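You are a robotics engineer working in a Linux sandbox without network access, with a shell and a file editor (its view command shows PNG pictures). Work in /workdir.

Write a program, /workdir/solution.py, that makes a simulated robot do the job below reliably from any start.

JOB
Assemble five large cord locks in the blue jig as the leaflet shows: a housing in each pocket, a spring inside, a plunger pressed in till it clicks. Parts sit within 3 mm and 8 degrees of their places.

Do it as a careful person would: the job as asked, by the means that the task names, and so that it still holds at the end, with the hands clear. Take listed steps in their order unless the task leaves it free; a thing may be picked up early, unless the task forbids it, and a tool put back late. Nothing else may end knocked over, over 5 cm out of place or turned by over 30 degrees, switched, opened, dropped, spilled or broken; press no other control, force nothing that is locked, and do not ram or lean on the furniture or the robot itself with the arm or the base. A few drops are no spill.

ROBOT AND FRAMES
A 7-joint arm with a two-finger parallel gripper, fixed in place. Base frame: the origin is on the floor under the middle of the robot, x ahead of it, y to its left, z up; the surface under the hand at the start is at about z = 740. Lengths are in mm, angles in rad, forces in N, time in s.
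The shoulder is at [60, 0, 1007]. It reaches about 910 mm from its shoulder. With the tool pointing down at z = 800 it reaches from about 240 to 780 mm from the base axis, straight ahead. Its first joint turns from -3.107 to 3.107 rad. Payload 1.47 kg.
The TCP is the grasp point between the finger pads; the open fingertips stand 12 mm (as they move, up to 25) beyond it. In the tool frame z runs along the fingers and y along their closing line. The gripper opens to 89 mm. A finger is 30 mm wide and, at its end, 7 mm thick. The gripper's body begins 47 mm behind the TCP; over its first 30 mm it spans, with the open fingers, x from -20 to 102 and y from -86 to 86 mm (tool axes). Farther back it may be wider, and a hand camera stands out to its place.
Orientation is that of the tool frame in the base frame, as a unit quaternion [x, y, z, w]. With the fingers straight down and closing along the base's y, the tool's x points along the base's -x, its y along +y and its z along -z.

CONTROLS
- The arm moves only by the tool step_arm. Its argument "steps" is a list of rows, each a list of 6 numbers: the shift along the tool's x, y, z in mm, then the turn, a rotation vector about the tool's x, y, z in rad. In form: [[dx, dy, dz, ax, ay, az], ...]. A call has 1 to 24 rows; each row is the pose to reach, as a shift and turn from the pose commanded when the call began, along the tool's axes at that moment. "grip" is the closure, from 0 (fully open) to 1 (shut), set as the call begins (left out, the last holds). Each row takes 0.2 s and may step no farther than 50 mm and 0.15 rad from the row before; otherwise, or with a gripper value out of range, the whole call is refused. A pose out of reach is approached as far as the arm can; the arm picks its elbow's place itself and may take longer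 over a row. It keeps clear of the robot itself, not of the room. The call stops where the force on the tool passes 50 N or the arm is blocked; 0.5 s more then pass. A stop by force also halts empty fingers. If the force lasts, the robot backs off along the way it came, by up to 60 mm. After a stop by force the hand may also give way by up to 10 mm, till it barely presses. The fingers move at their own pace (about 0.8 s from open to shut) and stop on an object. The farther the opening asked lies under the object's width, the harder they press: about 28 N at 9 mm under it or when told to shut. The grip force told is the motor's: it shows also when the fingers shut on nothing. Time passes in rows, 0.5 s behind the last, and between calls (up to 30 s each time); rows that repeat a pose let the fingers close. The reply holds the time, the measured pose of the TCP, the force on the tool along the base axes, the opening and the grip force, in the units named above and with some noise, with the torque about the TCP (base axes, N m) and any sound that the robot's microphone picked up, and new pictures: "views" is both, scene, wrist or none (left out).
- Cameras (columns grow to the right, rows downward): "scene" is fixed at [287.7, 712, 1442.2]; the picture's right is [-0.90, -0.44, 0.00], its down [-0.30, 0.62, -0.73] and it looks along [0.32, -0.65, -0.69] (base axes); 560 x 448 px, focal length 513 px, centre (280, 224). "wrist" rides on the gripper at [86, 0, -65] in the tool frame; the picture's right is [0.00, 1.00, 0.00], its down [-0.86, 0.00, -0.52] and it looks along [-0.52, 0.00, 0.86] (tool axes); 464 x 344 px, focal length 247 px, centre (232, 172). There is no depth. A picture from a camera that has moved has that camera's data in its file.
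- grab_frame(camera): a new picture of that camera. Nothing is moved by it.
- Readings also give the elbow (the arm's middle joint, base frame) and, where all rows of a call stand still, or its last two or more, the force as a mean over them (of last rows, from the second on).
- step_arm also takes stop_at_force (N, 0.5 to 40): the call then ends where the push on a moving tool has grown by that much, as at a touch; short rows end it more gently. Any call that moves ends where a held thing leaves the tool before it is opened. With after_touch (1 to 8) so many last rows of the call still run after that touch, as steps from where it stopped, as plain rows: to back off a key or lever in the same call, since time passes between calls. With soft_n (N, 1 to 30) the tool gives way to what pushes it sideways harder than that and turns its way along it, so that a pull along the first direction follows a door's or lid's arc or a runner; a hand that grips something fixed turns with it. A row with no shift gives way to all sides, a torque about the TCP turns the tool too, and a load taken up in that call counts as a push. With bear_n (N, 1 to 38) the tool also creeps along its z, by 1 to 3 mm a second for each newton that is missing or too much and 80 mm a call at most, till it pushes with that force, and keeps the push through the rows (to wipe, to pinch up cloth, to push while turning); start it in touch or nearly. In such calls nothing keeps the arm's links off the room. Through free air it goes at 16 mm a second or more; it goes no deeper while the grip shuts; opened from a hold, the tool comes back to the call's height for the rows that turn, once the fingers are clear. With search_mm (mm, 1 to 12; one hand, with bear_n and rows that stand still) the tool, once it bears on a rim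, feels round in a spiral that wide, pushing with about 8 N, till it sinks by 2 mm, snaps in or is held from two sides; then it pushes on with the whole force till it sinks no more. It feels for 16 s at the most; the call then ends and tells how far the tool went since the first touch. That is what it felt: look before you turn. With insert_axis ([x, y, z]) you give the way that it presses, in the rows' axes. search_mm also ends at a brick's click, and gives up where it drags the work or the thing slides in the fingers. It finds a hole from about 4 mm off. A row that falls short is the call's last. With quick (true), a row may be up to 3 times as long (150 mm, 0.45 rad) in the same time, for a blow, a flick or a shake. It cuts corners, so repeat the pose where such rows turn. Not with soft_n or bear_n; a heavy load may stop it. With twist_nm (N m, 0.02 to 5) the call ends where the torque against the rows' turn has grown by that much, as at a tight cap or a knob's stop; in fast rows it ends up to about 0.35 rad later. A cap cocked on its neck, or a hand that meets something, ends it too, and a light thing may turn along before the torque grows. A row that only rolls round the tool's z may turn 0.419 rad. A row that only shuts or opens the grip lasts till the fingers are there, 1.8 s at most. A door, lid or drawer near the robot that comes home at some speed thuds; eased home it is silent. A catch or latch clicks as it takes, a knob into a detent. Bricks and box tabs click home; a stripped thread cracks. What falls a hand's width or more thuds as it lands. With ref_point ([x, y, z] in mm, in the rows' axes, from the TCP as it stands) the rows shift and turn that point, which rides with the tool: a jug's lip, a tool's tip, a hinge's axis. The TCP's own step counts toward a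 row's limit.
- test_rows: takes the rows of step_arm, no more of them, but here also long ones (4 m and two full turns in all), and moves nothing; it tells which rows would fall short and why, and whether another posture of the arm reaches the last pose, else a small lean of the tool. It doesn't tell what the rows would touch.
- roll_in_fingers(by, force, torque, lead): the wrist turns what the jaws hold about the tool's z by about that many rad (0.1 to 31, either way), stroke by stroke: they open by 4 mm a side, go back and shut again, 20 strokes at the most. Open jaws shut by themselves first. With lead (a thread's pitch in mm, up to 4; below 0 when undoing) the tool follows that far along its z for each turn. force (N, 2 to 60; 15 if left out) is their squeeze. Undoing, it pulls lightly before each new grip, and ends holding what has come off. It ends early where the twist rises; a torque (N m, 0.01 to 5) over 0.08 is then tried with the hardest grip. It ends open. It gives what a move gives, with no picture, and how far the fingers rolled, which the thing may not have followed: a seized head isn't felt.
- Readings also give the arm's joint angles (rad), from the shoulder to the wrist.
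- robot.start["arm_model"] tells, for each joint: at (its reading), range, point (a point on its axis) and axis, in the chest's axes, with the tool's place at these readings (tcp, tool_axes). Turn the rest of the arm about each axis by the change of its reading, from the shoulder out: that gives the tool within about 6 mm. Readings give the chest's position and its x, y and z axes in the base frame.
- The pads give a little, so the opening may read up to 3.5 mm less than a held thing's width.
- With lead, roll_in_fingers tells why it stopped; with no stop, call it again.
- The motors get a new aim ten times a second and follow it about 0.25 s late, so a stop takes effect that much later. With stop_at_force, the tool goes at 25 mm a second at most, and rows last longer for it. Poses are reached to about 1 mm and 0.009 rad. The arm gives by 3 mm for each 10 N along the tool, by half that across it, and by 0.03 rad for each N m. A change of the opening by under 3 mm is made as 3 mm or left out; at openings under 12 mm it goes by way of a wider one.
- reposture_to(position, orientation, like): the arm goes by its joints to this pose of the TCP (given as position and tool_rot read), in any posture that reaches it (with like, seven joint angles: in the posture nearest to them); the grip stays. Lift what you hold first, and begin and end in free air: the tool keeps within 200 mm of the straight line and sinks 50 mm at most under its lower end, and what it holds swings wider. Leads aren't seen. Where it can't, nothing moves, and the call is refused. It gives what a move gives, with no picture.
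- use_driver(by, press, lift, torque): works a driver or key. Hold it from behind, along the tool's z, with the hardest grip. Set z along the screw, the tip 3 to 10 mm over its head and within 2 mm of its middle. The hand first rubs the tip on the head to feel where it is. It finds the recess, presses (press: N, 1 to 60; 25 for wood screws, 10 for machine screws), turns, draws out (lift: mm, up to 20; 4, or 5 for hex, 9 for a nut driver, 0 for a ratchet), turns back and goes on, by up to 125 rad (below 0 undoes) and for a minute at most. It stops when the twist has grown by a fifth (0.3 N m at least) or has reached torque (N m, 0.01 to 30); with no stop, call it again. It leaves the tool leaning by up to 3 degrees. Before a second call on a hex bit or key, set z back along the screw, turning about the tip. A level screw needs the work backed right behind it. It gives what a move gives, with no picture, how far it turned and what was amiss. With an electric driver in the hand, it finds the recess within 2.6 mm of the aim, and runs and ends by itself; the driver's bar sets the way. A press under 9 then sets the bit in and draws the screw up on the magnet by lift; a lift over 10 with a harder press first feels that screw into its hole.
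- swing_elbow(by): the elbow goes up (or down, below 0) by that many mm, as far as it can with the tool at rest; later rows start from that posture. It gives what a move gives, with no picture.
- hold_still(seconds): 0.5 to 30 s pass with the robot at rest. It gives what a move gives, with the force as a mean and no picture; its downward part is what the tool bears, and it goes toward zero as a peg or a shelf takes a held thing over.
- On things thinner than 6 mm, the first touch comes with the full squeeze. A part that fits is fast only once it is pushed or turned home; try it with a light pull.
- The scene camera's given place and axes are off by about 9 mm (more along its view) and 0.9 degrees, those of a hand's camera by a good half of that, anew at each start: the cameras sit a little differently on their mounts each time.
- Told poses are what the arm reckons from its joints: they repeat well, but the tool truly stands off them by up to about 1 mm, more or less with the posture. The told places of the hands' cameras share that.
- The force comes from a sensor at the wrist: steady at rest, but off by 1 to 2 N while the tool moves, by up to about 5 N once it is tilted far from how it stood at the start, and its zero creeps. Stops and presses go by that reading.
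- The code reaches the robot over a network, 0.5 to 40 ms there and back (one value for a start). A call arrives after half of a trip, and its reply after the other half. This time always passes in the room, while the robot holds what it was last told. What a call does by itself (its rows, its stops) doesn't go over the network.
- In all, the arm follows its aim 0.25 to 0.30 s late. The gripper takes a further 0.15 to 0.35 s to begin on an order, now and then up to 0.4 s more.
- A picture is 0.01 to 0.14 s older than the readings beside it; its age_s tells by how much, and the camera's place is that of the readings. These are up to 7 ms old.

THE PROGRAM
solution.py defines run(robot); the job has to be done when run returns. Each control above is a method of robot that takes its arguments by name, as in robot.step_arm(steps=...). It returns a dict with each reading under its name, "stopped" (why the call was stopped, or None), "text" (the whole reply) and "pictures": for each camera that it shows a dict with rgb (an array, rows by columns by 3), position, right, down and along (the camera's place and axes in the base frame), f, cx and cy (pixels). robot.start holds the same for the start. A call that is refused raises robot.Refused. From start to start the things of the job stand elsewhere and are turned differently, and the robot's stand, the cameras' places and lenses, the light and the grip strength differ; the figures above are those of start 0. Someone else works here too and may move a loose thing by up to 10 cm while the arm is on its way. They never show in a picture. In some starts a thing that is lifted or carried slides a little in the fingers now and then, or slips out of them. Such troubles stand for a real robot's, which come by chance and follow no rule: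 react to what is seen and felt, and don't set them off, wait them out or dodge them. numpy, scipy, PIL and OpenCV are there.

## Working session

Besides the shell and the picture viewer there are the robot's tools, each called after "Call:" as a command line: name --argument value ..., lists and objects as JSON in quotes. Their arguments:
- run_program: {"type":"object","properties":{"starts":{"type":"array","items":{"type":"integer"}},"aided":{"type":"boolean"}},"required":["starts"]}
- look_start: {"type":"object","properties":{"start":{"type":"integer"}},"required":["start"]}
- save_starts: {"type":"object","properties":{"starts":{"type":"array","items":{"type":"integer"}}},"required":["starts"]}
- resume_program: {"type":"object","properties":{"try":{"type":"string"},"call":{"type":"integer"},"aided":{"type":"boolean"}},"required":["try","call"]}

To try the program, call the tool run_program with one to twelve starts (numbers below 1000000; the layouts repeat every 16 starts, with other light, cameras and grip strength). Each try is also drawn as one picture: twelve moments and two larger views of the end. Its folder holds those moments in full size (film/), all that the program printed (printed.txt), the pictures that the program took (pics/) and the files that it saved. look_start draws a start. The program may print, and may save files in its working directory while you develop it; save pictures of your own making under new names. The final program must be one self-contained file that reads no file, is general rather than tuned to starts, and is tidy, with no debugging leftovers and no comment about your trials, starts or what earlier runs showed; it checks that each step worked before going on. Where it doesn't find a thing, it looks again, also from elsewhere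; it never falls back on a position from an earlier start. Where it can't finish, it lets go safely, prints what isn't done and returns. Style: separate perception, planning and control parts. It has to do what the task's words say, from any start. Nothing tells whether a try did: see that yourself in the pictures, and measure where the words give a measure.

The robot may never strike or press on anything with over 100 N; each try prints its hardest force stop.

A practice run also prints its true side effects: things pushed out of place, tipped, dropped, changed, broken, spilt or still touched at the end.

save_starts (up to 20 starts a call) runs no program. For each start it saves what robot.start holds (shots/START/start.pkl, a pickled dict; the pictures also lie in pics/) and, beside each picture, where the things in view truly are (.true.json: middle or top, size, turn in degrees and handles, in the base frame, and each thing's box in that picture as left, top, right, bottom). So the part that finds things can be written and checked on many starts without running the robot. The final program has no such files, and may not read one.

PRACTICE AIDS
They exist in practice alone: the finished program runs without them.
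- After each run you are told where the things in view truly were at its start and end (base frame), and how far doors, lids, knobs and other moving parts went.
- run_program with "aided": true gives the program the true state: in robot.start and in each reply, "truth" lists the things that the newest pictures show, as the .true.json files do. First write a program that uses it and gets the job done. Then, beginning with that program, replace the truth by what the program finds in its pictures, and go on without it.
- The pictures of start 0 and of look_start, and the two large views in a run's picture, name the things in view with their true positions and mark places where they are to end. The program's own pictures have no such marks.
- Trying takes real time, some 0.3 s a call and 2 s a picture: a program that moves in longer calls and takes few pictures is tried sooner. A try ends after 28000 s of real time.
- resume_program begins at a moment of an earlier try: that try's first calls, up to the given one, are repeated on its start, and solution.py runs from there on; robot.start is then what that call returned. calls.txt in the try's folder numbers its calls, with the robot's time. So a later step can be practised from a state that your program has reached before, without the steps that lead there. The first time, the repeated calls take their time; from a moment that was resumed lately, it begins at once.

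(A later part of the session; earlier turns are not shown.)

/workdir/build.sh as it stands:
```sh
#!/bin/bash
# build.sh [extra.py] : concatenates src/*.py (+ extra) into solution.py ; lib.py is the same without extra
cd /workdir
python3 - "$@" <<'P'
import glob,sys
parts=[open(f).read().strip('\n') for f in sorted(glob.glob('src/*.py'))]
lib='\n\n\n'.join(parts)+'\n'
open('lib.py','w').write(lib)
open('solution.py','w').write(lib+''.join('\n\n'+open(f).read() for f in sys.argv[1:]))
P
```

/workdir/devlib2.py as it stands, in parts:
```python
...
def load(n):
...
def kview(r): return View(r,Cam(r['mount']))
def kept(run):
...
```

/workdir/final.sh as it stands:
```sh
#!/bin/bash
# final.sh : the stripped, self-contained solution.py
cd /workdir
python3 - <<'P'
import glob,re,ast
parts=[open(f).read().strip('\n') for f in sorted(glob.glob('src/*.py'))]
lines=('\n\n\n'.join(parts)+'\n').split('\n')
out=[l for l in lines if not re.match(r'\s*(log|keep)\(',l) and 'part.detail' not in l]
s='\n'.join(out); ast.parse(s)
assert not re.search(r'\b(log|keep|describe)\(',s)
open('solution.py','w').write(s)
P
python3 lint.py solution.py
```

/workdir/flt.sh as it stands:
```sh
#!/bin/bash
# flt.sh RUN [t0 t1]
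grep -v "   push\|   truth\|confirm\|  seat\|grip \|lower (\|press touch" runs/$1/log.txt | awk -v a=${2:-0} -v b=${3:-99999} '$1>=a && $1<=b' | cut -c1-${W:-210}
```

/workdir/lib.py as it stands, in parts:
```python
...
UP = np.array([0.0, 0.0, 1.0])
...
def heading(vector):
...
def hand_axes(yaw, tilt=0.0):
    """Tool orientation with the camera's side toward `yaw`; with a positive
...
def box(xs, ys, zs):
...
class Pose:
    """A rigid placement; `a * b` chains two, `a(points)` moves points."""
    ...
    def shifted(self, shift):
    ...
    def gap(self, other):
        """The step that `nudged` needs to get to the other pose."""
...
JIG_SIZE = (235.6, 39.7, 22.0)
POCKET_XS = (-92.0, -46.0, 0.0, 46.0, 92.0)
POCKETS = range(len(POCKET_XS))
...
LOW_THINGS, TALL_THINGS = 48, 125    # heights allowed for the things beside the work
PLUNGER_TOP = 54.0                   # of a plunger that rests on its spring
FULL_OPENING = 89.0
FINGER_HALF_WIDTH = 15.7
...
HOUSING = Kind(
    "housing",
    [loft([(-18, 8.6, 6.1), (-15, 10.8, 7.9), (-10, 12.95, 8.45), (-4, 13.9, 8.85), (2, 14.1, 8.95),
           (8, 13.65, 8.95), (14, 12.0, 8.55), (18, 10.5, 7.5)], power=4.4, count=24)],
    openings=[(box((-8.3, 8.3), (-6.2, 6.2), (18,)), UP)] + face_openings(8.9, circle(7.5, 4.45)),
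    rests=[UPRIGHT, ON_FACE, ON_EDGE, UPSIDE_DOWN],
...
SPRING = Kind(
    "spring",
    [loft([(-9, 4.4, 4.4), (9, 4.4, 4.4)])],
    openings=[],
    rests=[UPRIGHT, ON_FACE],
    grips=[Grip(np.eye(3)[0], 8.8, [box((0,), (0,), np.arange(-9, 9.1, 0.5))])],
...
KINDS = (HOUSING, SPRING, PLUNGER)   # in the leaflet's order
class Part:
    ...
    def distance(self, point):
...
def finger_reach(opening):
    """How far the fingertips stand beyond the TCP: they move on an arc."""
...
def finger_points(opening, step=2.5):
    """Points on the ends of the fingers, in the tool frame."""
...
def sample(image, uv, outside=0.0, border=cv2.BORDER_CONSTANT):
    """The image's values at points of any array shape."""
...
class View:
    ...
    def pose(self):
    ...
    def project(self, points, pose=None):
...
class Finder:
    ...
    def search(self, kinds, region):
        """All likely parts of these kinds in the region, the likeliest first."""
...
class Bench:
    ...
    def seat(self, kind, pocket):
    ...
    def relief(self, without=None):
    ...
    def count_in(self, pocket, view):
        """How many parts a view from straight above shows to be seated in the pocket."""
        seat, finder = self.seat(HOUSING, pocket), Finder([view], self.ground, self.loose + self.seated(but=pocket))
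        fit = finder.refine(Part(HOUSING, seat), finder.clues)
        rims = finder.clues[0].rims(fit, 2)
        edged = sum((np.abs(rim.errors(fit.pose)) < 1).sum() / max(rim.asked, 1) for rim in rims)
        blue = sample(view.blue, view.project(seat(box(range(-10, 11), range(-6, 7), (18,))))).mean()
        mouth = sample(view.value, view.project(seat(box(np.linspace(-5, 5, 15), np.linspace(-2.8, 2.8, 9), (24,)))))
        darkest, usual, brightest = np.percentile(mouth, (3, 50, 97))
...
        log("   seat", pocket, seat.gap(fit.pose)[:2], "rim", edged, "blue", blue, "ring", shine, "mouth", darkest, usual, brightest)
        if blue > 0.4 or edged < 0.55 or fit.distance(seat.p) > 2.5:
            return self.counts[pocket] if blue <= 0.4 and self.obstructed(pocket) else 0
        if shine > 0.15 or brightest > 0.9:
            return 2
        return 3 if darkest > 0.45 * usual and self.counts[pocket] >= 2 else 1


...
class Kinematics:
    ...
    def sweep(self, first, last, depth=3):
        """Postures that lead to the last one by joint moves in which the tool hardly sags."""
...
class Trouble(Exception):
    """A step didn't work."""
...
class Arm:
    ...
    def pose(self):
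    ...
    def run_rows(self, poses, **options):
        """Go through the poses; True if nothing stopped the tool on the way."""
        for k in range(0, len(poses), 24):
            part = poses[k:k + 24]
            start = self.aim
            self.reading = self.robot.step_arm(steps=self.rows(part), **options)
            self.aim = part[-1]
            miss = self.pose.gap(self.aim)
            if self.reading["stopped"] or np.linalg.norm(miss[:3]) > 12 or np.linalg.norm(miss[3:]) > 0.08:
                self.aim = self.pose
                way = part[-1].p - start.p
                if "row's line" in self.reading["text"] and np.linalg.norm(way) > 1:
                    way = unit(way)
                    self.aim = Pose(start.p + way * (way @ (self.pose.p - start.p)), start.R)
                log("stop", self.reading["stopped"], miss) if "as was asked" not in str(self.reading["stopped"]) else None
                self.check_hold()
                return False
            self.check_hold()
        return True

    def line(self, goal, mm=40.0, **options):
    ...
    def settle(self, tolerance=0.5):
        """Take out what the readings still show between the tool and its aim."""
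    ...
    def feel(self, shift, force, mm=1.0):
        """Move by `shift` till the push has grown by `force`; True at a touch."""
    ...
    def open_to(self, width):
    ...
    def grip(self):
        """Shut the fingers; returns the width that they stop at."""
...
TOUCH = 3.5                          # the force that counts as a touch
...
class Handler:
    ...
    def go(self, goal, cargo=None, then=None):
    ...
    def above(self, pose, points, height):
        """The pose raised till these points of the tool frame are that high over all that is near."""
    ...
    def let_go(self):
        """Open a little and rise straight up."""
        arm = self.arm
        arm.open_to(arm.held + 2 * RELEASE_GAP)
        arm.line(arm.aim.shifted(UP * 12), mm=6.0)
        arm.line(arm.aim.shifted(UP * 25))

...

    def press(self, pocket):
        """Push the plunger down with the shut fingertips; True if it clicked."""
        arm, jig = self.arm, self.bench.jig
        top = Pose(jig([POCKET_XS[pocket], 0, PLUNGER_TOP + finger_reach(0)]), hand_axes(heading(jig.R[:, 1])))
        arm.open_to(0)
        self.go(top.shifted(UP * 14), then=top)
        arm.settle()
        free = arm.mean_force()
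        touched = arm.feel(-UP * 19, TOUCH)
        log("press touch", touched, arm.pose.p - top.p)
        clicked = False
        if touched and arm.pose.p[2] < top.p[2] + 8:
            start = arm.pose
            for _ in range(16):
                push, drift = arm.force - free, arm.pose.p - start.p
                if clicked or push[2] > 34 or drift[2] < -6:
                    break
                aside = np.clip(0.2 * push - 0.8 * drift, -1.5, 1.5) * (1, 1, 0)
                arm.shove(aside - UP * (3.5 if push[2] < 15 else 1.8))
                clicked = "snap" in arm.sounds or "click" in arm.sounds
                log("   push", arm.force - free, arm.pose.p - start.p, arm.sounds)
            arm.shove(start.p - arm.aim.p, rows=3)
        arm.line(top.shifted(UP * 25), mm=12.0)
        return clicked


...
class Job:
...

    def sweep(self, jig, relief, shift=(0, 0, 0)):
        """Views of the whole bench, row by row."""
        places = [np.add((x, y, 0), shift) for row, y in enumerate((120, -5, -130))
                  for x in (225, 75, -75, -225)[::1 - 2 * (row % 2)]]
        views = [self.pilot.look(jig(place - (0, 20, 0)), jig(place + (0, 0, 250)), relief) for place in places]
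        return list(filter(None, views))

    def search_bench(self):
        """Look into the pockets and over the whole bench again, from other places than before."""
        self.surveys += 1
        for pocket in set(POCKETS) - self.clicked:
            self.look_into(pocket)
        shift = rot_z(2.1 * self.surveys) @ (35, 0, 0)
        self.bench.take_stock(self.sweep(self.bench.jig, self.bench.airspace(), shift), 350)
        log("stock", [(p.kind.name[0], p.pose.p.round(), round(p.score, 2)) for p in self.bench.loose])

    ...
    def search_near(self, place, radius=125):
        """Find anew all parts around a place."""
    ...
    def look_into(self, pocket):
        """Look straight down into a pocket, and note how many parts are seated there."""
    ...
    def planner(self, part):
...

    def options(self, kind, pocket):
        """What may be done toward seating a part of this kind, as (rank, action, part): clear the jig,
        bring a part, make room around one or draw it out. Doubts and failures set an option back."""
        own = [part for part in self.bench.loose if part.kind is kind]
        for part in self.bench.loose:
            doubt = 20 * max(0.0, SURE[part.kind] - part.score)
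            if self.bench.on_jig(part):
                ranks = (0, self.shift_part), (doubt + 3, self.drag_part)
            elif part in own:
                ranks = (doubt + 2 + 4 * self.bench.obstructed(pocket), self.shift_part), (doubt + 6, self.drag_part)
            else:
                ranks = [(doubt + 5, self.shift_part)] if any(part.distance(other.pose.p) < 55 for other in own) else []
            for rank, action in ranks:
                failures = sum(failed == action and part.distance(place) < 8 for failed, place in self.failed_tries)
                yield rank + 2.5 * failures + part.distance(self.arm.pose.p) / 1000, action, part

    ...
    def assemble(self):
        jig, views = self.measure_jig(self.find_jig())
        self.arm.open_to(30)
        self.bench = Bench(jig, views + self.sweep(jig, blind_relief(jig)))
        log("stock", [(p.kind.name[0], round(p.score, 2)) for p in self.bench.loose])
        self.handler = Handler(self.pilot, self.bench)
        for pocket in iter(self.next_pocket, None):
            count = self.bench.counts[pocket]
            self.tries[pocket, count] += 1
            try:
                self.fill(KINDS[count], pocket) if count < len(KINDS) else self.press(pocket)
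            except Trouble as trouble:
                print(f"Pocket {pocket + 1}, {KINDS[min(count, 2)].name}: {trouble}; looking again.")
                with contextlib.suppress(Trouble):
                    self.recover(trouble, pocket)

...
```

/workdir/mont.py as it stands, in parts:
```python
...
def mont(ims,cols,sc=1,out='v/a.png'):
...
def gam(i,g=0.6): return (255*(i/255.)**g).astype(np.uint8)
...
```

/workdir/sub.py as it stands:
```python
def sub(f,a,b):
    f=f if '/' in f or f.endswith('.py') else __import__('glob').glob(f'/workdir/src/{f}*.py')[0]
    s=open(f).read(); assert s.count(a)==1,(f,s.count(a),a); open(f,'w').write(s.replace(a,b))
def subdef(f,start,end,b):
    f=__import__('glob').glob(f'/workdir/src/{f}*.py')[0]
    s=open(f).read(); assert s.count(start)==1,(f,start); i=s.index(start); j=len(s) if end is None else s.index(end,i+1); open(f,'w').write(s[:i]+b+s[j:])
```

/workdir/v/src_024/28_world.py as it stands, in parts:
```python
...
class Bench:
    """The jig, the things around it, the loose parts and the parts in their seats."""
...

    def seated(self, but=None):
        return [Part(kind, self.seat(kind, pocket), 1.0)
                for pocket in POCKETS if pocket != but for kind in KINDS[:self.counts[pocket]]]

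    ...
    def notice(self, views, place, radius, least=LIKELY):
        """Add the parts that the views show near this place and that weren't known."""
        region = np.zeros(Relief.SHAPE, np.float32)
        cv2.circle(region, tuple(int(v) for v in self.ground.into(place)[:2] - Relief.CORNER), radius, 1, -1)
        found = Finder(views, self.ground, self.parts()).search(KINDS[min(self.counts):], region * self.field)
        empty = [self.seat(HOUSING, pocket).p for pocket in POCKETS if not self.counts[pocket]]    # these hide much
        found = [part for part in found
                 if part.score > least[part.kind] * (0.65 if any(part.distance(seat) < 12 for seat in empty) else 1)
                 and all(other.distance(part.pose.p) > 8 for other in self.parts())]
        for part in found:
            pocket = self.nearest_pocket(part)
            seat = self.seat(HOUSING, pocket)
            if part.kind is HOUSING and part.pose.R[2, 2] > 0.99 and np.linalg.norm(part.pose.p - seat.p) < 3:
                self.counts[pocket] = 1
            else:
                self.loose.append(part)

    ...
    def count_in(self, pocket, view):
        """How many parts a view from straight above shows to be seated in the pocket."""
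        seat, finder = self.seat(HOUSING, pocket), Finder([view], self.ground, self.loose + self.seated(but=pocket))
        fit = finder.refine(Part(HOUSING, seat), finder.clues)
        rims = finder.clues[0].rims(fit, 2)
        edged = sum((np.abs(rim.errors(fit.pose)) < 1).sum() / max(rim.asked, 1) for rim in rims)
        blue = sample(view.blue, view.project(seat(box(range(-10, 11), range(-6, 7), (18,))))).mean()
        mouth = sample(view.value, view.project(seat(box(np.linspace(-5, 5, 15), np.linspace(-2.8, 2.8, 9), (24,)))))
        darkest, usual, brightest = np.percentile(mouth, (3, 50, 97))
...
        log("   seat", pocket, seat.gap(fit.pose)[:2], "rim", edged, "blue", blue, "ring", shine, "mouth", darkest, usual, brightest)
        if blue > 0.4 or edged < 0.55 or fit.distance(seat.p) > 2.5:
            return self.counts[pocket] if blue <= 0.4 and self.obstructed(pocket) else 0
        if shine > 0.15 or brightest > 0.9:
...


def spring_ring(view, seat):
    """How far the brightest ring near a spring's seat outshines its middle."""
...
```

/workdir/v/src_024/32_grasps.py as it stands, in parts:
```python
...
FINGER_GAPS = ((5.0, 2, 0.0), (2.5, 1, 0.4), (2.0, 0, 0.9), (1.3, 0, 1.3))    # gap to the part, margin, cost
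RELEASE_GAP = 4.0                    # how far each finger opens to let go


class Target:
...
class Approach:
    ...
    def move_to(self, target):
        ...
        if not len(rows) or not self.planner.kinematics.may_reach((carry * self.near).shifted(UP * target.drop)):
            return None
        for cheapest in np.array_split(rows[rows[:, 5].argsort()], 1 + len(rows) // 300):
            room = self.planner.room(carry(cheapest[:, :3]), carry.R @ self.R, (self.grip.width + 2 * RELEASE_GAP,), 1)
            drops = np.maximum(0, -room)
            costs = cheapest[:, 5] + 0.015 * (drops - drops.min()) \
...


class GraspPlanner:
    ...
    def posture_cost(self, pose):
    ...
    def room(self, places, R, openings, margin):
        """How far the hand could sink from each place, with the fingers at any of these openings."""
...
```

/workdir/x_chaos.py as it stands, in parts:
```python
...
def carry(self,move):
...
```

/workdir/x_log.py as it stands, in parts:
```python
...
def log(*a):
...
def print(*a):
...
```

```bash
cd /workdir && W=190 ./flt.sh 024_start64 380 1100 | grep -v "SEAT\|STAGE" | head -40; echo ==73; T=$(grep "in the way" runs/024_start73/log.txt | head -1 | awk '{print $1}'); awk -v t=$T '$1>=t-35 && $1<=t+30' runs/024_start73/log.txt | cut -c1-180; echo ==75; T=$(grep "closed to" runs/024_start75/log.txt | head -1 | awk '{print $1}'); awk -v t=$T '$1>=t-22 && $1<=t+15' runs/024_start75/log.txt | cut -c1-180; echo ==72; T=$(grep "no way" runs/024_start72/log.txt | head -1 | awk '{print $1}'); awk -v t=$T '$1>=t-60 && $1<=t+45' runs/024_start72/log.txt | cut -c1-180
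```

```text
   408 CHAOS from [-58.0,-3.0,81.0] (([-65.0,-1.0,27.0] 90) ([-93.0,0.0,18.0] 0))
   408 Pocket 2, spring: test drop; looking again.
   415 near ((plunger [551.86,212.6,744.29] 0.96) (plunger [688.78,128.31,744.2] 0.92) (spring [638.38,244.72,766.34] 0.70))
   421 spring 2 [638.34,244.7,766.36] 0.46 NONE
   461 spring 3 [638.33,245.05,766.36] 0.46 NONE
   500 spring 4 [638.55,244.69,766.36] 0.49 NONE
   500 drag spring [638.55,244.69,766.36] None
   541 stock ((p [552.0,212.0,744.0] 1.01) (p [544.0,-52.0,744.0] 0.93) (p [575.0,383.0,744.0] 0.93) (p [529.0,148.0,744.0] 0.92) (p [689.0,128.0,744.0] 0.89) (s [763.0,246.0,749.0] 0.50) (s
   556 spring 4 [638.3,244.59,766.36] 0.52 NONE
   586 CHAOS from [83.0,-15.0,82.0] (([1.0,0.0,18.0] 0) ([46.0,0.0,18.0] 0) ([86.0,-16.0,27.0] 90))
   586 Pocket 5, spring: test drop; looking again.
   595 near ((plunger [528.99,148.01,744.3] 0.97) (plunger [688.81,128.02,744.2] 0.87) (spring [623.22,93.94,766.35] 0.41))
   643 spring 4 [638.11,243.86,766.37] 0.46 NONE
   701 spring 4 [638.03,243.48,766.37] 0.48 NONE
   740 spring 1 [638.5,244.34,766.37] 0.48 NONE
   740 drag spring [638.5,244.34,766.37] None
   786 stock ((p [552.0,212.0,744.0] 1.02) (p [543.0,-52.0,744.0] 0.94) (p [575.0,383.0,744.0] 0.93) (p [529.0,148.0,744.0] 0.90) (p [689.0,128.0,744.0] 0.88) (s [638.0,245.0,766.0] 0.54))
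   808 spring 1 [638.49,245.03,766.38] 0.57 NONE
   808 drag spring [638.49,245.03,766.38] None
   853 stock ((p [552.0,212.0,744.0] 1.02) (p [574.0,383.0,744.0] 0.98) (p [543.0,-52.0,744.0] 0.98) (p [689.0,128.0,744.0] 0.96) (p [529.0,148.0,744.0] 0.93) (s [638.0,245.0,766.0] 0.51))
   886 spring 1 [638.6,244.32,766.36] 0.48 NONE
   886 drag spring [638.6,244.32,766.36] None
   932 stock ((p [552.0,213.0,744.0] 0.97) (p [689.0,128.0,744.0] 0.96) (p [575.0,383.0,744.0] 0.95) (p [529.0,148.0,744.0] 0.94) (p [544.0,-52.0,744.0] 0.93) (s [638.0,245.0,766.0] 0.38))
   949 spring 1 [638.51,244.22,766.39] 0.52 NONE
   949 drag spring [638.51,244.22,766.39] None
   993 stock ((p [552.0,213.0,744.0] 1.00) (p [543.0,-52.0,744.0] 0.95) (p [575.0,383.0,744.0] 0.94) (p [689.0,128.0,744.0] 0.93) (p [529.0,148.0,744.0] 0.91) (s [638.0,245.0,766.0] 0.58))
  1010 spring 1 [638.42,244.53,766.38] 0.53 NONE
  1010 drag spring [638.42,244.53,766.38] None
  1015 spring 1 [638.35,244.32,766.38] 0.49 NONE
  1015 drag spring [638.35,244.32,766.38] None
  1020 spring 1 [638.1,243.7,766.38] 0.52 NONE
  1020 drag spring [638.1,243.7,766.38] None
  1026 spring 1 [638.45,244.16,766.38] 0.52 NONE
  1026 drag spring [638.45,244.16,766.38] None
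  1031 spring 1 [638.45,244.38,766.38] 0.52 NONE
  1031 drag spring [638.45,244.38,766.38] None
  1037 spring 1 [638.36,244.32,766.39] 0.48 NONE
  1037 drag spring [638.36,244.32,766.39] None
  1044 spring 1 [638.25,244.57,766.39] 0.51 NONE
  1044 drag spring [638.25,244.57,766.39] None
==73
   880 grip 26.30 miss [-0.4,-0.15,-0.11,-0.0,0.0,-0.0]
   882    truth lift [-1.2,0.8,-1.98] tool [-0.86,1.34,1.87] tilt 90 yaw -57.00 exp 89.85
   887 lower (0 0) at [-0.26,-0.14,5.55] 0.00
   902 Pocket 5, plunger: something is in the way; looking again.
   910 near ((plunger [439.84,-613.25,745.97] 0.93))
   914    seat 4 [-0.36,-0.29] rim 1.00 blue 0.01 ring 0.77 mouth 0.15 0.39 1.49
   916    confirm plunger [-0.1,0.07,0.02,-0.0,0.0,0.0] 0.79 (0.92 0.50 0.92 0.02)
   916 plunger 4 [439.74,-613.18,745.99] 0.79 STAGE sq13.7 gap5.0 t35 y-44 -> t35 y0 tip[0.0,6.0,8.0] drop0.0 cost2.03
   923    truth hover [-0.74,1.18,-0.99] tool [-1.39,0.97,0.23] tilt 90 yaw -12.00 exp 89.97
   923    confirm plunger [0.4,0.62,0.01,0.0,0.0,0.0] 0.76 (0.93 0.49 0.92 0.12)
   923    confirm plunger [-0.21,-0.37,0.1,0.0,0.0,-0.0] 0.79 (0.95 0.41 0.95 0.07)
==75
   662    confirm plunger [0.22,0.0,0.01,-0.0,0.0,-0.0] 1.00 (0.94 0.94 0.94 0.06)
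   662 plunger 2 [711.49,257.71,744.63] 1.00 STAGE sq13.7 gap5.0 t-0 y87 -> t0 y0 tip[0.0,-2.0,2.0] drop0.0 cost1.43
   674    truth hover [1.51,-1.71,0.37] tool [-2.11,0.86,-0.38] tilt 90 yaw -161.00 exp 90.02
   674    confirm plunger [0.18,0.44,0.0,0.0,-0.0,0.01] 0.92 (0.95 0.96 0.95 0.26)
   674    confirm plunger [-0.06,-0.2,-0.07,-0.0,0.0,-0.0] 1.02 (0.97 0.98 0.97 0.17)
   679 grip 0.00 miss [-0.13,0.13,0.25,0.0,0.0,0.0]
   682 Pocket 3, plunger: the fingers closed to 0.0 mm; looking again.
   694 near ((plunger [819.67,236.51,744.69] 1.00) (plunger [723.36,229.82,744.71] 0.99))
==72
   437    truth hover [-0.12,-0.42,0.33] tool [-0.1,0.43,-0.33] tilt 90 yaw -50.00 exp 91.64
   437    confirm spring [-0.36,0.23,-0.01,0.0,0.0,0.08] 0.63 (0.73 0.60 0.85 0.00)
   437    confirm spring [0.22,-0.14,0.01,-0.0,-0.0,-0.04] 0.66 (0.76 0.60 0.87 0.00)
   444 grip 8.40 miss [-0.19,0.33,-0.17,-0.0,-0.0,-0.0]
   446    truth lift [0.81,-0.04,0.42] tool [0.81,0.02,-0.42] tilt 90 yaw -91.00 exp 91.65
   454 lower (0 0) at [-0.23,-0.19,-1.65] 0.00
   461    confirm spring [-0.02,1.12,-0.01,-0.0,-0.0,-0.79] 0.63 (0.82 0.60 0.78 0.00)
   461 spring 1 [469.68,181.04,745.22] 0.63 STAGE sq8.8 gap5.0 t60 y47 -> t-20 y0 tip[0.0,10.0,-2.0] drop0.0 cost2.76
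   476 no route [0.48,-0.06,0.02,2.67,-0.06,0.31,0.14] [414.9,193.65,822.6] [462.9,163.64,789.24]
   479 no route [0.48,-0.09,0.03,2.51,-0.04,0.5,0.13] [445.62,210.41,872.6] [462.9,163.64,789.24]
   479 Pocket 2, spring: no way there; looking again.
   487 near ((spring [469.48,180.81,745.2] 0.71) (plunger [535.12,284.14,756.25] 0.53))
   491    seat 1 [-0.13,0.49] rim 0.89 blue 0.01 ring 0.01 mouth 0.04 0.18 0.28
   493    confirm spring [0.19,-0.49,0.01,0.0,0.0,0.0] 0.58 (0.69 0.60 0.84 0.00)
   493 spring 1 [701.1,114.89,749.82] 0.58 SEAT sq8.8 gap5.0 t-0 y5 -> t-0 y-21 tip[-0.0,6.0,1.0] drop24.0 cost0.16
   502    truth hover [-0.1,0.11,-0.82] tool [-0.07,-0.13,0.82] tilt 0 yaw -140.00 exp 0.06
   502    confirm spring [-0.1,0.17,-0.0,-0.0,0.0,0.0] 0.59 (0.67 0.60 0.88 0.00)
   502    confirm spring [0.09,-0.06,0.01,0.0,-0.0,-0.0] 0.65 (0.71 0.60 0.92 0.00)
   507 grip 8.40 miss [-0.2,0.29,0.4,-0.0,-0.0,0.0]
   508    truth lift [-0.51,0.32,-0.63] tool [-0.41,-0.45,0.63] tilt 0 yaw -140.00 exp 0.03
   514    truth hand [-0.12,-0.12,-0.45] tool [-0.12,0.12,0.45] tilt 0 yaw -155.00 exp 0.24
   521 lower (0 0) at [-0.43,0.22,-1.37] 9.03
```

```bash
cd /workdir && cat runs/02[0-4]*/log.txt | grep "   seat" | python3 -c "
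import sys,re,numpy as np
rows=[]
for l in sys.stdin:
    m=re.search(r'rim (\S+) blue (\S+) ring (\S+) .*mouth (\S+) (\S+) (\S+)',l)
    if m: rows.append(list(map(float,m.groups())))
a=np.array(rows); a=a[(a[:,1]<=.4)&(a[:,0]>=.55)]
b=a[(a[:,2]<=.15)&(a[:,5]<=.9)]; print(len(a),len(b)); print(np.histogram(b[:,3]/b[:,4],np.arange(0,1.01,.05))[0]); print(np.histogram(a[:,2],np.arange(-.2,1.01,.05))[0])"
```

```text
927 539
[  4  55  97  70  43  30  11   3   4   1   0   2   9  70 106  30   4   0
   0   0]
[  0   1 172 229 136   1   1   1   1   1   5   6  10  27  19  26  49  58
  51  52  38  20  11   5]
```

```bash
cd /workdir && grep -H "   seat" runs/02[0-4]*/log.txt | python3 -c "
import sys,re
for l in sys.stdin:
    m=re.search(r'rim (\S+) blue (\S+) ring (\S+) .*mouth (\S+) (\S+) (\S+)',l)
    r,b,s,d,u,h=map(float,m.groups())
    if b<=.4 and (r<.8 or .05<s<.3 or (s<=.15 and (h>.75 or .37<d/u<.6))): print(l.strip()[5:])"; python3 - <<'P'
from sub import *
sub('32','''            room = self.planner.room(carry(cheapest[:, :3]), carry.R @ self.R, (self.grip.width + 2 * RELEASE_GAP,), 1)
            drops = np.maximum(0, -room)''','''            drops = np.maximum(0, -self.planner.room(carry(cheapest[:, :3]), carry.R @ self.R, openings, 1))''')
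sub('32','''            return None
        for cheapest in''','''            return None
        openings = self.grip.width, self.grip.width + 2 * RELEASE_GAP
        for cheapest in''')
sub('40','''        for k in range(0, len(poses), 24):
            part = poses[k:k + 24]
            start = self.aim
''','''        for batch in np.array_split(np.arange(len(poses)), math.ceil(len(poses) / 24)):
            start, part = self.aim, [poses[k] for k in batch]
''')
sub('50','''        """Open a little and rise straight up."""
        arm = self.arm
''','''        """Take off any push, open a little and rise straight up."""
        arm = self.arm
        held_up = arm.pose.p[2] - arm.aim.p[2]
        if held_up > 1.2:
            arm.line(arm.aim.shifted(UP * held_up))
''')
sub('28','''        return 3 if darkest > 0.45 * usual and self.counts[pocket] >= 2 else 1''','''        return 3 if darkest > (0.45 if self.counts[pocket] >= 2 else 0.6) * usual else 1''')
sub('50','''    def press(self, pocket):''','''    def sweep_off(self, start, end):
        """Pass the fingers along both sides of a housing, just over the jig."""
        arm = self.arm
        arm.open_to(ASTRIDE)
        self.go(self.above(start, finger_points(ASTRIDE), 25), then=start)
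        arm.settle()
        if not arm.feel(start.p - arm.aim.p, TOUCH, mm=2.0):
            arm.settle()
            arm.feel(end.p - start.p, 2 * TOUCH, mm=2.0)
            log("swept", arm.pose.p - end.p, arm.force)
            arm.line(start, mm=6.0)
        arm.line(arm.aim.shifted(UP * 45), mm=12.0)

    def press(self, pocket):''')
s=open('src/32_grasps.py').read()
s+='''

def plan_sweep(planner, part):
    """For a part that lies on the jig between two housings: the poses between which the
    fingers, astride the nearer one, push it over the edge. None if there are none."""
    jig, points = planner.relief.frame, planner.relief.into(part.vertices)
    x = min(POCKET_XS, key=lambda x: abs(x - points[:, 0].mean()))
    z = JIG_SIZE[2] + 2.5 + finger_reach(ASTRIDE)
    for side in (1, -1) if points[:, 2].min() > JIG_SIZE[2] - 3 else ():
        behind = (side * points[:, 1]).max() + FINGER_HALF_WIDTH + 4
        way = jig(box((x,), side * np.linspace(behind, -10, 20), (z,)))
        start = Pose(way[0], hand_axes(heading(jig.R[:, 1])))
        if planner.room(way, start.R, (ASTRIDE,), 0).min() > 0.5 and planner.posture_cost(start) < 1:
            return start, Pose(way[-1], start.R)
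    return None
'''
open('src/32_grasps.py','w').write(s)
sub('32','''to let go
''','''to let go
ASTRIDE = 32.0                       # the opening at which the fingers pass between seated housings
''')
sub('60','''    def options(self''','''    def sweep_part(self, part, _pocket):
        """Push a part off the jig. False if there is no way to."""
        way = plan_sweep(self.planner(part), part)
        log("sweep", part.kind.name, part.pose.p, way and way[1].p - way[0].p)
        if way is None:
            return False
        self.failed_tries.append((self.sweep_part, part.pose.p))
        self.handler.sweep_off(*way)
        self.search_near(part.pose.p)
        return True

    def options(self''')
sub('60','''ranks = (0, self.shift_part), (doubt + 3, self.drag_part)''','''ranks = (0, self.shift_part), (doubt + 3, self.drag_part), (doubt + 3.5, self.sweep_part)''')
sub('60','def sweep(self, jig','def survey(self, jig')
sub('60','self.sweep(self.bench.jig','self.survey(self.bench.jig')
sub('60','self.sweep(jig,','self.survey(jig,')
P
./final.sh; ./build.sh x_log.py; grep -n "\.sweep(" t_*.py x_*.py | head -3; grep -n "^.*1010\|^.*1009\|^.*1008" runs/024_start64/calls.txt | head -5;  grep -n " 41[0-9]\.\| 42[0-2]\." runs/024_start64/calls.txt
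```

```text
020_start101/log.txt:   197    seat 2 [0.0,0.0] rim 0.00 blue 0.00 ring 0.13 [1.8,-0.3] mouth 0.06 0.26 0.52
020_start101/log.txt:   308    seat 2 [-1.18,1.02] rim 0.00 blue 0.01 ring 0.01 [-2.4,1.5] mouth 0.35 0.42 0.47
020_start101/log.txt:   414    seat 2 [0.0,0.0] rim 0.00 blue 0.01 ring 0.01 [0.9,1.5] mouth 0.31 0.39 0.46
020_start101/log.txt:   469    seat 2 [-0.66,0.56] rim 0.50 blue 0.01 ring 0.00 [0.6,-0.9] mouth 0.45 0.49 0.54
020_start2/log.txt:   605    seat 2 [0.58,-0.17] rim 0.83 blue 0.01 ring 0.28 [-0.0,0.0] mouth 0.16 0.49 1.63
020_start2/log.txt:   726    seat 2 [0.09,0.08] rim 0.84 blue 0.00 ring 0.14 [-0.3,-0.3] mouth 0.14 0.56 1.94
020_start2/log.txt:   808    seat 2 [0.17,0.05] rim 0.91 blue 0.01 ring 0.19 [-0.3,0.0] mouth 0.14 0.55 1.81
020_start2/log.txt:  1914    seat 2 [0.42,-0.41] rim 0.98 blue 0.01 ring 0.20 [3.0,0.0] mouth 0.08 0.41 1.94
020_start9/log.txt:   210    seat 0 [-0.05,-0.02] rim 0.00 blue 0.28 ring 0.15 [-3.0,-0.6] mouth 0.11 0.36 0.50
020_start9/log.txt:   294    seat 0 [0.19,-0.16] rim 0.00 blue 0.33 ring 0.17 [-3.0,0.3] mouth 0.10 0.37 0.58
020_start9/log.txt:   385    seat 0 [0.1,0.3] rim 0.00 blue 0.28 ring 0.15 [-3.0,-0.3] mouth 0.10 0.37 0.48
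020_start9/log.txt:   484    seat 0 [0.16,0.22] rim 0.00 blue 0.27 ring 0.15 [-3.0,0.0] mouth 0.11 0.34 0.48
020_start9/log.txt:   578    seat 0 [0.1,0.06] rim 0.00 blue 0.30 ring 0.16 [-3.0,0.0] mouth 0.08 0.36 0.48
020_start9/log.txt:   674    seat 0 [0.02,-0.06] rim 0.00 blue 0.31 ring 0.16 [-3.0,0.0] mouth 0.10 0.39 0.51
020_start9/log.txt:   770    seat 0 [-0.12,-0.09] rim 0.00 blue 0.28 ring 0.18 [-3.0,0.0] mouth 0.09 0.35 0.48
020_start9/log.txt:   857    seat 0 [-0.14,-0.23] rim 0.00 blue 0.31 ring 0.16 [-3.0,0.0] mouth 0.10 0.37 0.51
020_start9/log.txt:   952    seat 0 [-0.22,-0.24] rim 0.00 blue 0.29 ring 0.16 [-3.0,0.0] mouth 0.09 0.36 0.50
020_start9/log.txt:  1059    seat 0 [-0.3,-0.16] rim 0.00 blue 0.28 ring 0.17 [-3.0,-0.3] mouth 0.10 0.35 0.49
020_start9/log.txt:  1144    seat 0 [-0.15,-0.36] rim 0.00 blue 0.30 ring 0.15 [-3.0,0.3] mouth 0.10 0.36 0.51
020_start9/log.txt:  1162    seat 0 [-0.14,-0.19] rim 0.00 blue 0.30 ring 0.14 [-3.0,0.3] mouth 0.09 0.35 0.51
020_start9/log.txt:  1347    seat 0 [0.06,-0.15] rim 0.00 blue 0.31 ring 0.17 [-3.0,0.3] mouth 0.09 0.37 0.55
020_start9/log.txt:  1448    seat 0 [0.2,-0.04] rim 0.00 blue 0.30 ring 0.15 [-3.0,0.3] mouth 0.10 0.37 0.51
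020_start9/log.txt:  1617    seat 0 [-0.07,-0.35] rim 0.00 blue 0.31 ring 0.15 [-3.0,0.3] mouth 0.11 0.38 0.55
020_start9/log.txt:  2118    seat 0 [-0.18,-0.28] rim 0.00 blue 0.32 ring 0.18 [-3.0,0.0] mouth 0.10 0.39 0.55
020_start99/log.txt:   203    seat 2 [-0.51,-0.62] rim 0.00 blue 0.00 ring 0.01 [-2.7,-1.8] mouth 0.24 0.35 0.38
020_start99/log.txt:   513    seat 2 [-1.28,-0.22] rim 0.16 blue 0.00 ring 0.00 [0.9,0.9] mouth 0.10 0.35 0.37
022_start38/log.txt:   123    seat 0 [-0.29,0.72] rim 0.78 blue 0.00 ring -0.08 [3.0,-1.8] mouth 0.10 0.38 0.47
022_start38/log.txt:   351    seat 4 [0.58,0.35] rim 0.78 blue 0.00 ring -0.07 [-0.3,1.8] mouth 0.19 0.47 0.54
022_start38/log.txt:   627    seat 4 [0.69,0.49] rim 0.93 blue 0.00 ring -0.06 [-0.3,1.8] mouth 0.19 0.45 0.53
022_start38/log.txt:   906    seat 4 [0.64,0.45] rim 0.90 blue 0.00 ring -0.06 [-0.6,0.0] mouth 0.17 0.45 0.54
022_start38/log.txt:   980    seat 4 [0.8,0.36] rim 0.81 blue 0.00 ring -0.07 [-0.3,-0.3] mouth 0.20 0.47 0.54
023_start50/log.txt:   129    seat 0 [-0.76,-0.35] rim 0.62 blue 0.01 ring -0.02 mouth 0.03 0.27 0.39
023_start68/log.txt:   168    seat 1 [0.53,0.48] rim 1.00 blue 0.01 ring 0.07 mouth 0.04 0.15 0.21
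024_start64/log.txt:   347    seat 4 [0.31,-0.12] rim 1.00 blue 0.00 ring -0.05 mouth 0.18 0.44 0.52
024_start64/log.txt:   419    seat 1 [-0.28,0.18] rim 1.00 blue 0.00 ring -0.07 mouth 0.13 0.35 0.46
024_start64/log.txt:   640    seat 4 [0.17,-0.57] rim 1.00 blue 0.00 ring -0.05 mouth 0.21 0.44 0.52
024_start66/log.txt:   247    seat 2 [0.0,0.0] rim 0.00 blue 0.01 ring -0.01 mouth 0.46 0.53 0.58
024_start72/log.txt:   858    seat 0 [0.72,0.16] rim 1.00 blue 0.00 ring -0.00 mouth 0.25 0.43 0.46
024_start81/log.txt:   296    seat 4 [0.42,0.47] rim 1.00 blue 0.00 ring -0.06 mouth 0.16 0.43 0.51
unused def run 2268
unused arg drag_part _pocket
unused arg sweep_part _pocket
undefined []
lines 2275 long []
x_drag.py:4:    self.bench = Bench(jig, views + self.sweep(jig, blind_relief(jig)))
604:604 1008.9 s step_arm
605:605 1009.7 s step_arm
259:259 410.5 s step_arm
260:260 411.3 s step_arm
261:261 412.3 s step_arm
262:262 413.1 s step_arm
263:263 414.4 s step_arm
264:264 415.1 s step_arm
265:265 418.0 s step_arm
266:266 418.8 s step_arm
267:267 420.1 s step_arm
268:268 420.9 s step_arm
```

```bash
cd /workdir && sed -n 40,70p devlib2.py; cat > t_seat.py <<'E'
from devlib2 import *
from mont import mont,gam
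import sys
cases=[('023_start50',129),('022_start38',123),('022_start38',351),('020_start101',469),('020_start101',197),('020_start99',513),('020_start9',210),('024_start66',247)]
ims=[]
for run,t in cases:
    K=kept('runs/'+run); r=min([r for r in K if r['tag']=='seat'],key=lambda r:abs(r['time_s']-t)); v=kview(r); jig=Pose(*r['jig']); p=r['what'][1]
    c=v.project(jig([POCKET_XS[p],0,42])); im=gam(v.rgb[:,:,::-1].copy(),0.6)
    im=cv2.resize(cv2.getRectSubPix(im,(90,70),tuple(map(float,c))),None,fx=4,fy=4,interpolation=cv2.INTER_CUBIC)
    cv2.putText(im,f"{run} {t}",(5,15),0,0.5,(0,255,255)); ims.append(im)
mont(ims,4)
E
python3 t_seat.py; cat mont.py | head -20
```

```text
def crop(im,uv,h=20,sc=4):
    im=cv2.copyMakeBorder(im,h,h,h,h,cv2.BORDER_CONSTANT); x,y=np.round(uv).astype(int)
    x=np.clip(x,0,im.shape[1]-2*h); y=np.clip(y,0,im.shape[0]-2*h)
    return cv2.resize(im[y:y+2*h,x:x+2*h],None,fx=sc,fy=sc,interpolation=cv2.INTER_CUBIC)
def u8(a,s=255): 
    a=np.clip(a*s,0,255).astype(np.uint8); return a[:,:,::-1].copy() if a.ndim==3 else cv2.cvtColor(a,cv2.COLOR_GRAY2BGR)
class Cam:
    def __init__(s,m): s.mount=Pose(*m)
def kview(r): return View(r,Cam(r['mount']))
def kept(run):
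    K=pickle.load(open(run+'/kept.pkl','rb')); return K[0] if isinstance(K,tuple) else K
def tape(run): return pickle.load(open(run+'/kept.pkl','rb'))[1]
def tape_views(run,t0=0,t1=1e9):
    K,T=pickle.load(open(run+'/kept.pkl','rb')); cam=Cam(K[0]['mount']); out=[]
    for m,k,a in T[1:]:
        if not isinstance(a,str) and 'wrist' in (a.get('pictures') or {}) and t0<=a['time_s']<=t1:
            v=View(a,cam); v.log=a; v.t=a['time_s']; out.append(v)
    return out,Pose(*K[0]['jig'])
def show_at(V,P,h=28,sc=4,maps=(),n=12):
    from mont import gam
    ims=[]
    for v in V:
        uv=v.project(np.array(P,float))
        if 5<uv[0]<v.size[0]-5 and 5<uv[1]<v.size[1]-5 and sample(v.unmasked,uv[None])[0]>0.5:
            im=crop(gam(v.rgb[:,:,::-1].copy(),0.7),uv,h,sc); cv2.putText(im,f'{v.t:.0f} {v.scale(np.array(P,float)):.1f}',(3,12),0,0.45,(0,255,255))
            ims.append((v.scale(np.array(P,float)),v.t,np.vstack([im]+[crop(u8(getattr(v,m)),uv,h,sc) for m in maps])))
    return [i[2] for i in sorted(sorted(ims,key=lambda i:-i[0])[:n],key=lambda i:i[1])]
import sys,cv2,numpy as np
def mont(ims,cols,sc=1,out='v/a.png'):
    ims=[cv2.resize(i,None,fx=sc,fy=sc,interpolation=cv2.INTER_CUBIC) if sc!=1 else i for i in ims]
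    h=max(i.shape[0] for i in ims); w=max(i.shape[1] for i in ims)
    ims=[cv2.copyMakeBorder(i,0,h-i.shape[0],0,w-i.shape[1],cv2.BORDER_CONSTANT) for i in ims]
    while len(ims)%cols: ims.append(np.zeros_like(ims[0]))
    cv2.imwrite(out,np.vstack([np.hstack(ims[r:r+cols]) for r in range(0,len(ims),cols)]))
def gam(i,g=0.6): return (255*(i/255.)**g).astype(np.uint8)
if __name__=='__main__':
    mont([cv2.imread(f) for f in sys.argv[3:]],int(sys.argv[1]),float(sys.argv[2]))
```

View /workdir/v/a.png

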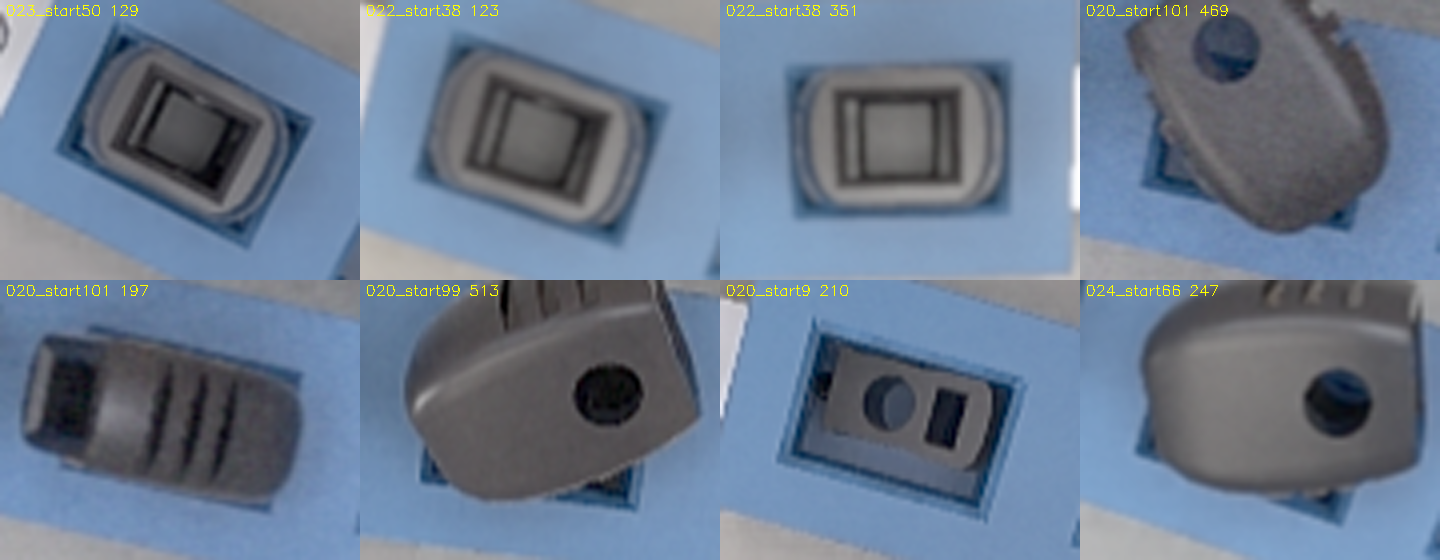

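```bash
cd /workdir && cat > t_seat2.py <<'E'
from devlib2 import *
import glob
def mouth_rim(view, seat, d=0.9, k=0.88):
    centres = box(np.arange(-1.8, 1.9, 0.3), np.arange(-1.5, 1.6, 0.3), (18,))
    t = np.linspace(-0.8, 0.8, 9)
    inner, outer = (sample(view.value, view.project(seat(centres[:, None] + np.vstack(
        [box(8.3 * t, (-6.2 - g, 6.2 + g), (0,)), box((-8.3 - g, 8.3 + g), 6.2 * t, (0,))])))) for g in (-d, d))
    return float((inner < k * outer).mean(axis=1).max())
rows=[]
for run in sorted(glob.glob('runs/02[0-4]_*')):
    try: K=kept(run)
    except Exception: continue
    for r in K:
        if r['tag']!='seat' or not r.get('truth'): continue
        v=kview(r); jig=Pose(*r['jig']); p=r['what'][1]; seat=jig*Pose([POCKET_XS[p],0,24])
        near=lambda n,z,d:[t for t in r['truth'] if t['name']=='large '+n and np.linalg.norm((t['centre']-seat.p)[:2])<d and abs(t['centre'][2]-z)<2.5 and (t.get('tilt') or 0)<10]
        h=bool(near('housing',764,2.5)); pl=bool(near('plunger',779,2.5))
        blue = sample(v.blue, v.project(seat(box(range(-10, 11), range(-6, 7), (18,))))).mean()
        rows.append((run[5:],r['time_s'],h,pl,blue,[mouth_rim(v,seat,d,k) for d,k in ((.9,.88),(.7,.88),(.7,.8),(.9,.8),(.6,.92))]))
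import pickle; pickle.dump(rows,open('v/seat2.pkl','wb'))
for name,f in (('housing',lambda r:r[2] and not r[3]),('plunger',lambda r:r[2] and r[3]),('none',lambda r:not r[2] and r[4]<=.4)):
    a=np.array([r[5] for r in rows if f(r)]); print(name,len(a)); print(np.percentile(a,[0,1,5,50,95,100],axis=0).round(2))
print([ (r[0],r[1],np.round(r[5],2)) for r in rows if not r[2] and r[4]<=.4 and r[5][0]>.6])
E
timeout 560 python3 t_seat2.py
```

```text
housing 706
[[0.86 0.86 0.83 0.83 0.86]
 [0.97 1.   0.97 0.95 1.  ]
 [1.   1.   1.   1.   1.  ]
 [1.   1.   1.   1.   1.  ]
 [1.   1.   1.   1.   1.  ]
 [1.   1.   1.   1.   1.  ]]
plunger 221
[[0.97 1.   1.   0.86 1.  ]
 [1.   1.   1.   0.93 1.  ]
 [1.   1.   1.   1.   1.  ]
 [1.   1.   1.   1.   1.  ]
 [1.   1.   1.   1.   1.  ]
 [1.   1.   1.   1.   1.  ]]
none 23
[[0.22 0.19 0.08 0.08 0.25]
 [0.22 0.19 0.09 0.09 0.25]
 [0.22 0.2  0.11 0.11 0.25]
 [0.56 0.5  0.44 0.47 0.5 ]
 [0.58 0.55 0.5  0.55 0.58]
 [0.64 0.58 0.56 0.56 0.64]]
[('020_start9', 209.7, array([0.64, 0.53, 0.5 , 0.53, 0.58]))]
```

```bash
cd /workdir && python3 - <<'P'
from sub import *
subdef('28','''        seat, finder = self.seat(HOUSING, pocket), Finder''','''        blue = sample(''','''        seat = self.seat(HOUSING, pocket)
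''')
sub('28','''        shine = spring_ring(view, self.seat(SPRING, pocket))
        log("   seat", pocket, seat.gap(fit.pose)[:2], "rim", edged, ''','''        edged, shine = mouth_rim(view, seat), spring_ring(view, self.seat(SPRING, pocket))
        log("   seat", pocket, "rim", edged, ''')
sub('28','if blue > 0.4 or edged < 0.55 or fit.distance(seat.p) > 2.5:','if blue > 0.4 or edged < 0.7:')
sub('28','''def spring_ring(''','''def mouth_rim(view, seat):
    """The share of a seated housing's mouth along which the rim is lighter than the inside."""
    centres = box(np.arange(-1.8, 1.9, 0.3), np.arange(-1.5, 1.6, 0.3), (18,))
    (a, b), along = MOUTH, np.linspace(-0.8, 0.8, 9)
    frames = (np.vstack([box(a * along, (-b - d, b + d), (0,)), box((-a - d, a + d), b * along, (0,))])
              for d in (-0.7, 0.7))
    inside, rim = (sample(view.value, view.project(seat(centres[:, None] + frame))) for frame in frames)
    return float((inside < 0.8 * rim).mean(axis=1).max())


def spring_ring(''')
sub('15','''PLUNGER_TOP =''','''MOUTH = (8.3, 6.2)                   # half the width and half the thickness of a housing's mouth
PLUNGER_TOP =''')
sub('15','openings=[(box((-8.3, 8.3), (-6.2, 6.2), (18,)), UP)]','openings=[(box(*[(-half, half) for half in MOUTH], (18,)), UP)]')
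sub('28','''    def seated(self, but=None):
        return [Part(kind, self.seat(kind, pocket), 1.0)
                for pocket in POCKETS if pocket != but for kind in KINDS[:self.counts[pocket]]]''','''    def seated(self):
        return [Part(kind, self.seat(kind, pocket), 1.0) for pocket in POCKETS for kind in KINDS[:self.counts[pocket]]]''')
sub('60','''            self.look_into(pocket)
            raise Trouble("the plunger didn't click")''','''            self.bench.counts[pocket] = 1
            raise Trouble("the plunger didn't click")''')
P
./final.sh; sed -n '/def count_in/,/^def mouth_rim/p' src/28_world.py
cat > x_resume.py <<'E'
# resumes with the knowledge of a replayed run: RESUME=(run, time)
import sys; sys.path.insert(0,'/workdir')
def assemble(self):
    K=pickle.load(open(RESUME[0]+'/kept.pkl','rb'))[0]; r=K[-1]
    self.pilot.camera.mount=Pose(*r['mount']); jig=Pose(*r['jig'])
    self.measure_jig=lambda j:(jig,[]); self.find_jig=lambda:jig
    _B=Bench.__init__
    def B(b,j,v):
        _tk=b.take_stock
        def tk(views,h): b.counts=list(RESUME[1]); _tk(views,h)
        b.take_stock=tk; _B(b,j,v); b.take_stock=_tk
    Bench.__init__=B
    _assemble(self)
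_assemble=Job.assemble; Job.assemble=assemble
E
echo "RESUME=('/workdir/runs/024_start64',[2,1,2,2,2])" > v/r.py; ./build.sh x_log.py x_resume.py v/r.py; grep -n " 73[0-9]\." runs/024_start64/calls.txt | head; python3 - <<'P'
import pickle
T=pickle.load(open('/workdir/runs/024_start64/kept.pkl','rb'))[1]
print([k for k in T[0]], [k for k in T[440][2]])
P
```

```text
unused def run 2275
unused arg drag_part _pocket
unused arg sweep_part _pocket
undefined []
lines 2282 long []
    def count_in(self, pocket, view):
        """How many parts a view from straight above shows to be seated in the pocket."""
        seat = self.seat(HOUSING, pocket)
        blue = sample(view.blue, view.project(seat(box(range(-10, 11), range(-6, 7), (18,))))).mean()
        mouth = sample(view.value, view.project(seat(box(np.linspace(-5, 5, 15), np.linspace(-2.8, 2.8, 9), (24,)))))
        darkest, usual, brightest = np.percentile(mouth, (3, 50, 97))
        edged, shine = mouth_rim(view, seat), spring_ring(view, self.seat(SPRING, pocket))
        log("   seat", pocket, "rim", edged, "blue", blue, "ring", shine, "mouth", darkest, usual, brightest)
        if blue > 0.4 or edged < 0.7:
            return self.counts[pocket] if blue <= 0.4 and self.obstructed(pocket) else 0
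        if shine > 0.15 or brightest > 0.9:
            return 2
        return 3 if darkest > (0.45 if self.counts[pocket] >= 2 else 0.6) * usual else 1


def mouth_rim(view, seat):
452:452 731.8 s step_arm
453:453 733.0 s step_arm
454:454 733.9 s step_arm
455:455 734.7 s step_arm
456:456 736.2 s step_arm
457:457 736.9 s step_arm
458:458 738.8 s step_arm
459:459 739.5 s step_arm
['stopped', 'text', 'time_s', 'position', 'tool_rot', 'force', 'torque', 'opening', 'grasp_force', 'joint angles', 'elbow', 'chest position', 'chest axes', 'truth', 'pictures', 'arm_model'] ['stopped', 'text', 'time_s', 'position', 'tool_rot', 'force', 'torque', 'opening', 'grasp_force', 'joint angles', 'elbow', "joints allow a turn about the tool's z of", 'chest position', 'chest axes', 'truth', 'pictures']
```

```bash
cd /workdir && python3 - <<'P'
from sub import *
sub('60','''            self.bench.counts[pocket] = 1
            raise Trouble("the plunger didn't click")''','''            self.look_into(pocket)
            raise Trouble("the plunger didn't click")''')
P
cat >> x_resume.py <<'E'
_run2=run
def run(robot):
    T=pickle.load(open(RESUME[0]+'/kept.pkl','rb'))[1]
    for k in ('arm_model','pictures'):
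        if k=='arm_model' and k not in robot.start or k=='pictures' and not robot.start.get(k): robot.start[k]=T[0][k]
    del T
    _run2(robot)
E
./build.sh x_log.py x_resume.py v/r.py
```

```text
(no output)
```

Call:
resume_program --try "024_start64" --call 459 --aided true

```text
start 64: the program ran to its end; ended at 1386 s after 438 calls; force stops 0; side effects: none; picture: runs/025_start64/film.png
truly, at the start (base frame, mm): large housing middle [492.0, 71.0, 758.0], turned 52.0 degrees; large spring middle [754.0, 102.0, 749.0], turned 151.0 degrees; large housing middle [484.0, 295.0, 758.0], turned 137.0 degrees; large housing middle [588.0, 309.0, 758.0], turned 100.0 degrees; large spring middle [712.0, -19.0, 749.0], turned 68.0 degrees; large housing middle [703.0, 27.0, 758.0], turned -2.0 degrees; large housing middle [470.0, -10.0, 758.0], turned 133.0 degrees; large spring middle [551.0, 52.0, 749.0], turned -86.0 degrees; large plunger middle [575.0, 383.0, 745.0], turned -145.0 degrees; large plunger middle [544.0, -53.0, 745.0], turned -98.0 degrees; large plunger middle [690.0, 128.0, 745.0], turned 165.0 degrees; large plunger middle [553.0, 212.0, 745.0], turned -154.0 degrees; large plunger middle [530.0, 148.0, 745.0], turned -91.0 degrees; press nest middle [550.0, -120.0, 753.0], turned -90.0 degrees; press nest middle [560.0, -180.0, 753.0], turned -90.0 degrees; press nest middle [620.0, -145.0, 753.0], turned -90.0 degrees
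truly, at the end (base frame, mm): large housing middle [640.0, 180.0, 764.0], turned 90.0 degrees; large housing middle [641.0, 272.0, 764.0], turned -90.0 degrees; large housing middle [640.0, 226.0, 764.0], turned 90.0 degrees; large housing middle [640.0, 134.0, 764.0], turned 90.0 degrees; large housing middle [640.0, 88.0, 764.0], turned -90.0 degrees; large plunger middle [640.0, 226.0, 778.0], turned 90.0 degrees; large plunger middle [640.0, 88.0, 778.0], turned 92.0 degrees; large plunger middle [640.0, 180.0, 778.0], turned 91.0 degrees; large plunger middle [641.0, 272.0, 778.0], turned 91.0 degrees; large plunger middle [640.0, 134.0, 778.0], turned 90.0 degrees; plunger holder middle [790.0, 135.0, 746.0], turned -90.0 degrees; spring peg bar middle [730.0, 225.0, 749.0], turned -90.0 degrees; stop collar middle [690.0, -120.0, 750.0], turned -90.0 degrees; press nest middle [550.0, -120.0, 753.0], turned -90.0 degrees; press nest middle [620.0, -145.0, 753.0], turned -90.0 degrees; return spring middle [760.0, -125.0, 762.0], turned -90.0 degrees
5 of 5 cord locks are assembled.
sim 1386s real 629s cpu 83s
```

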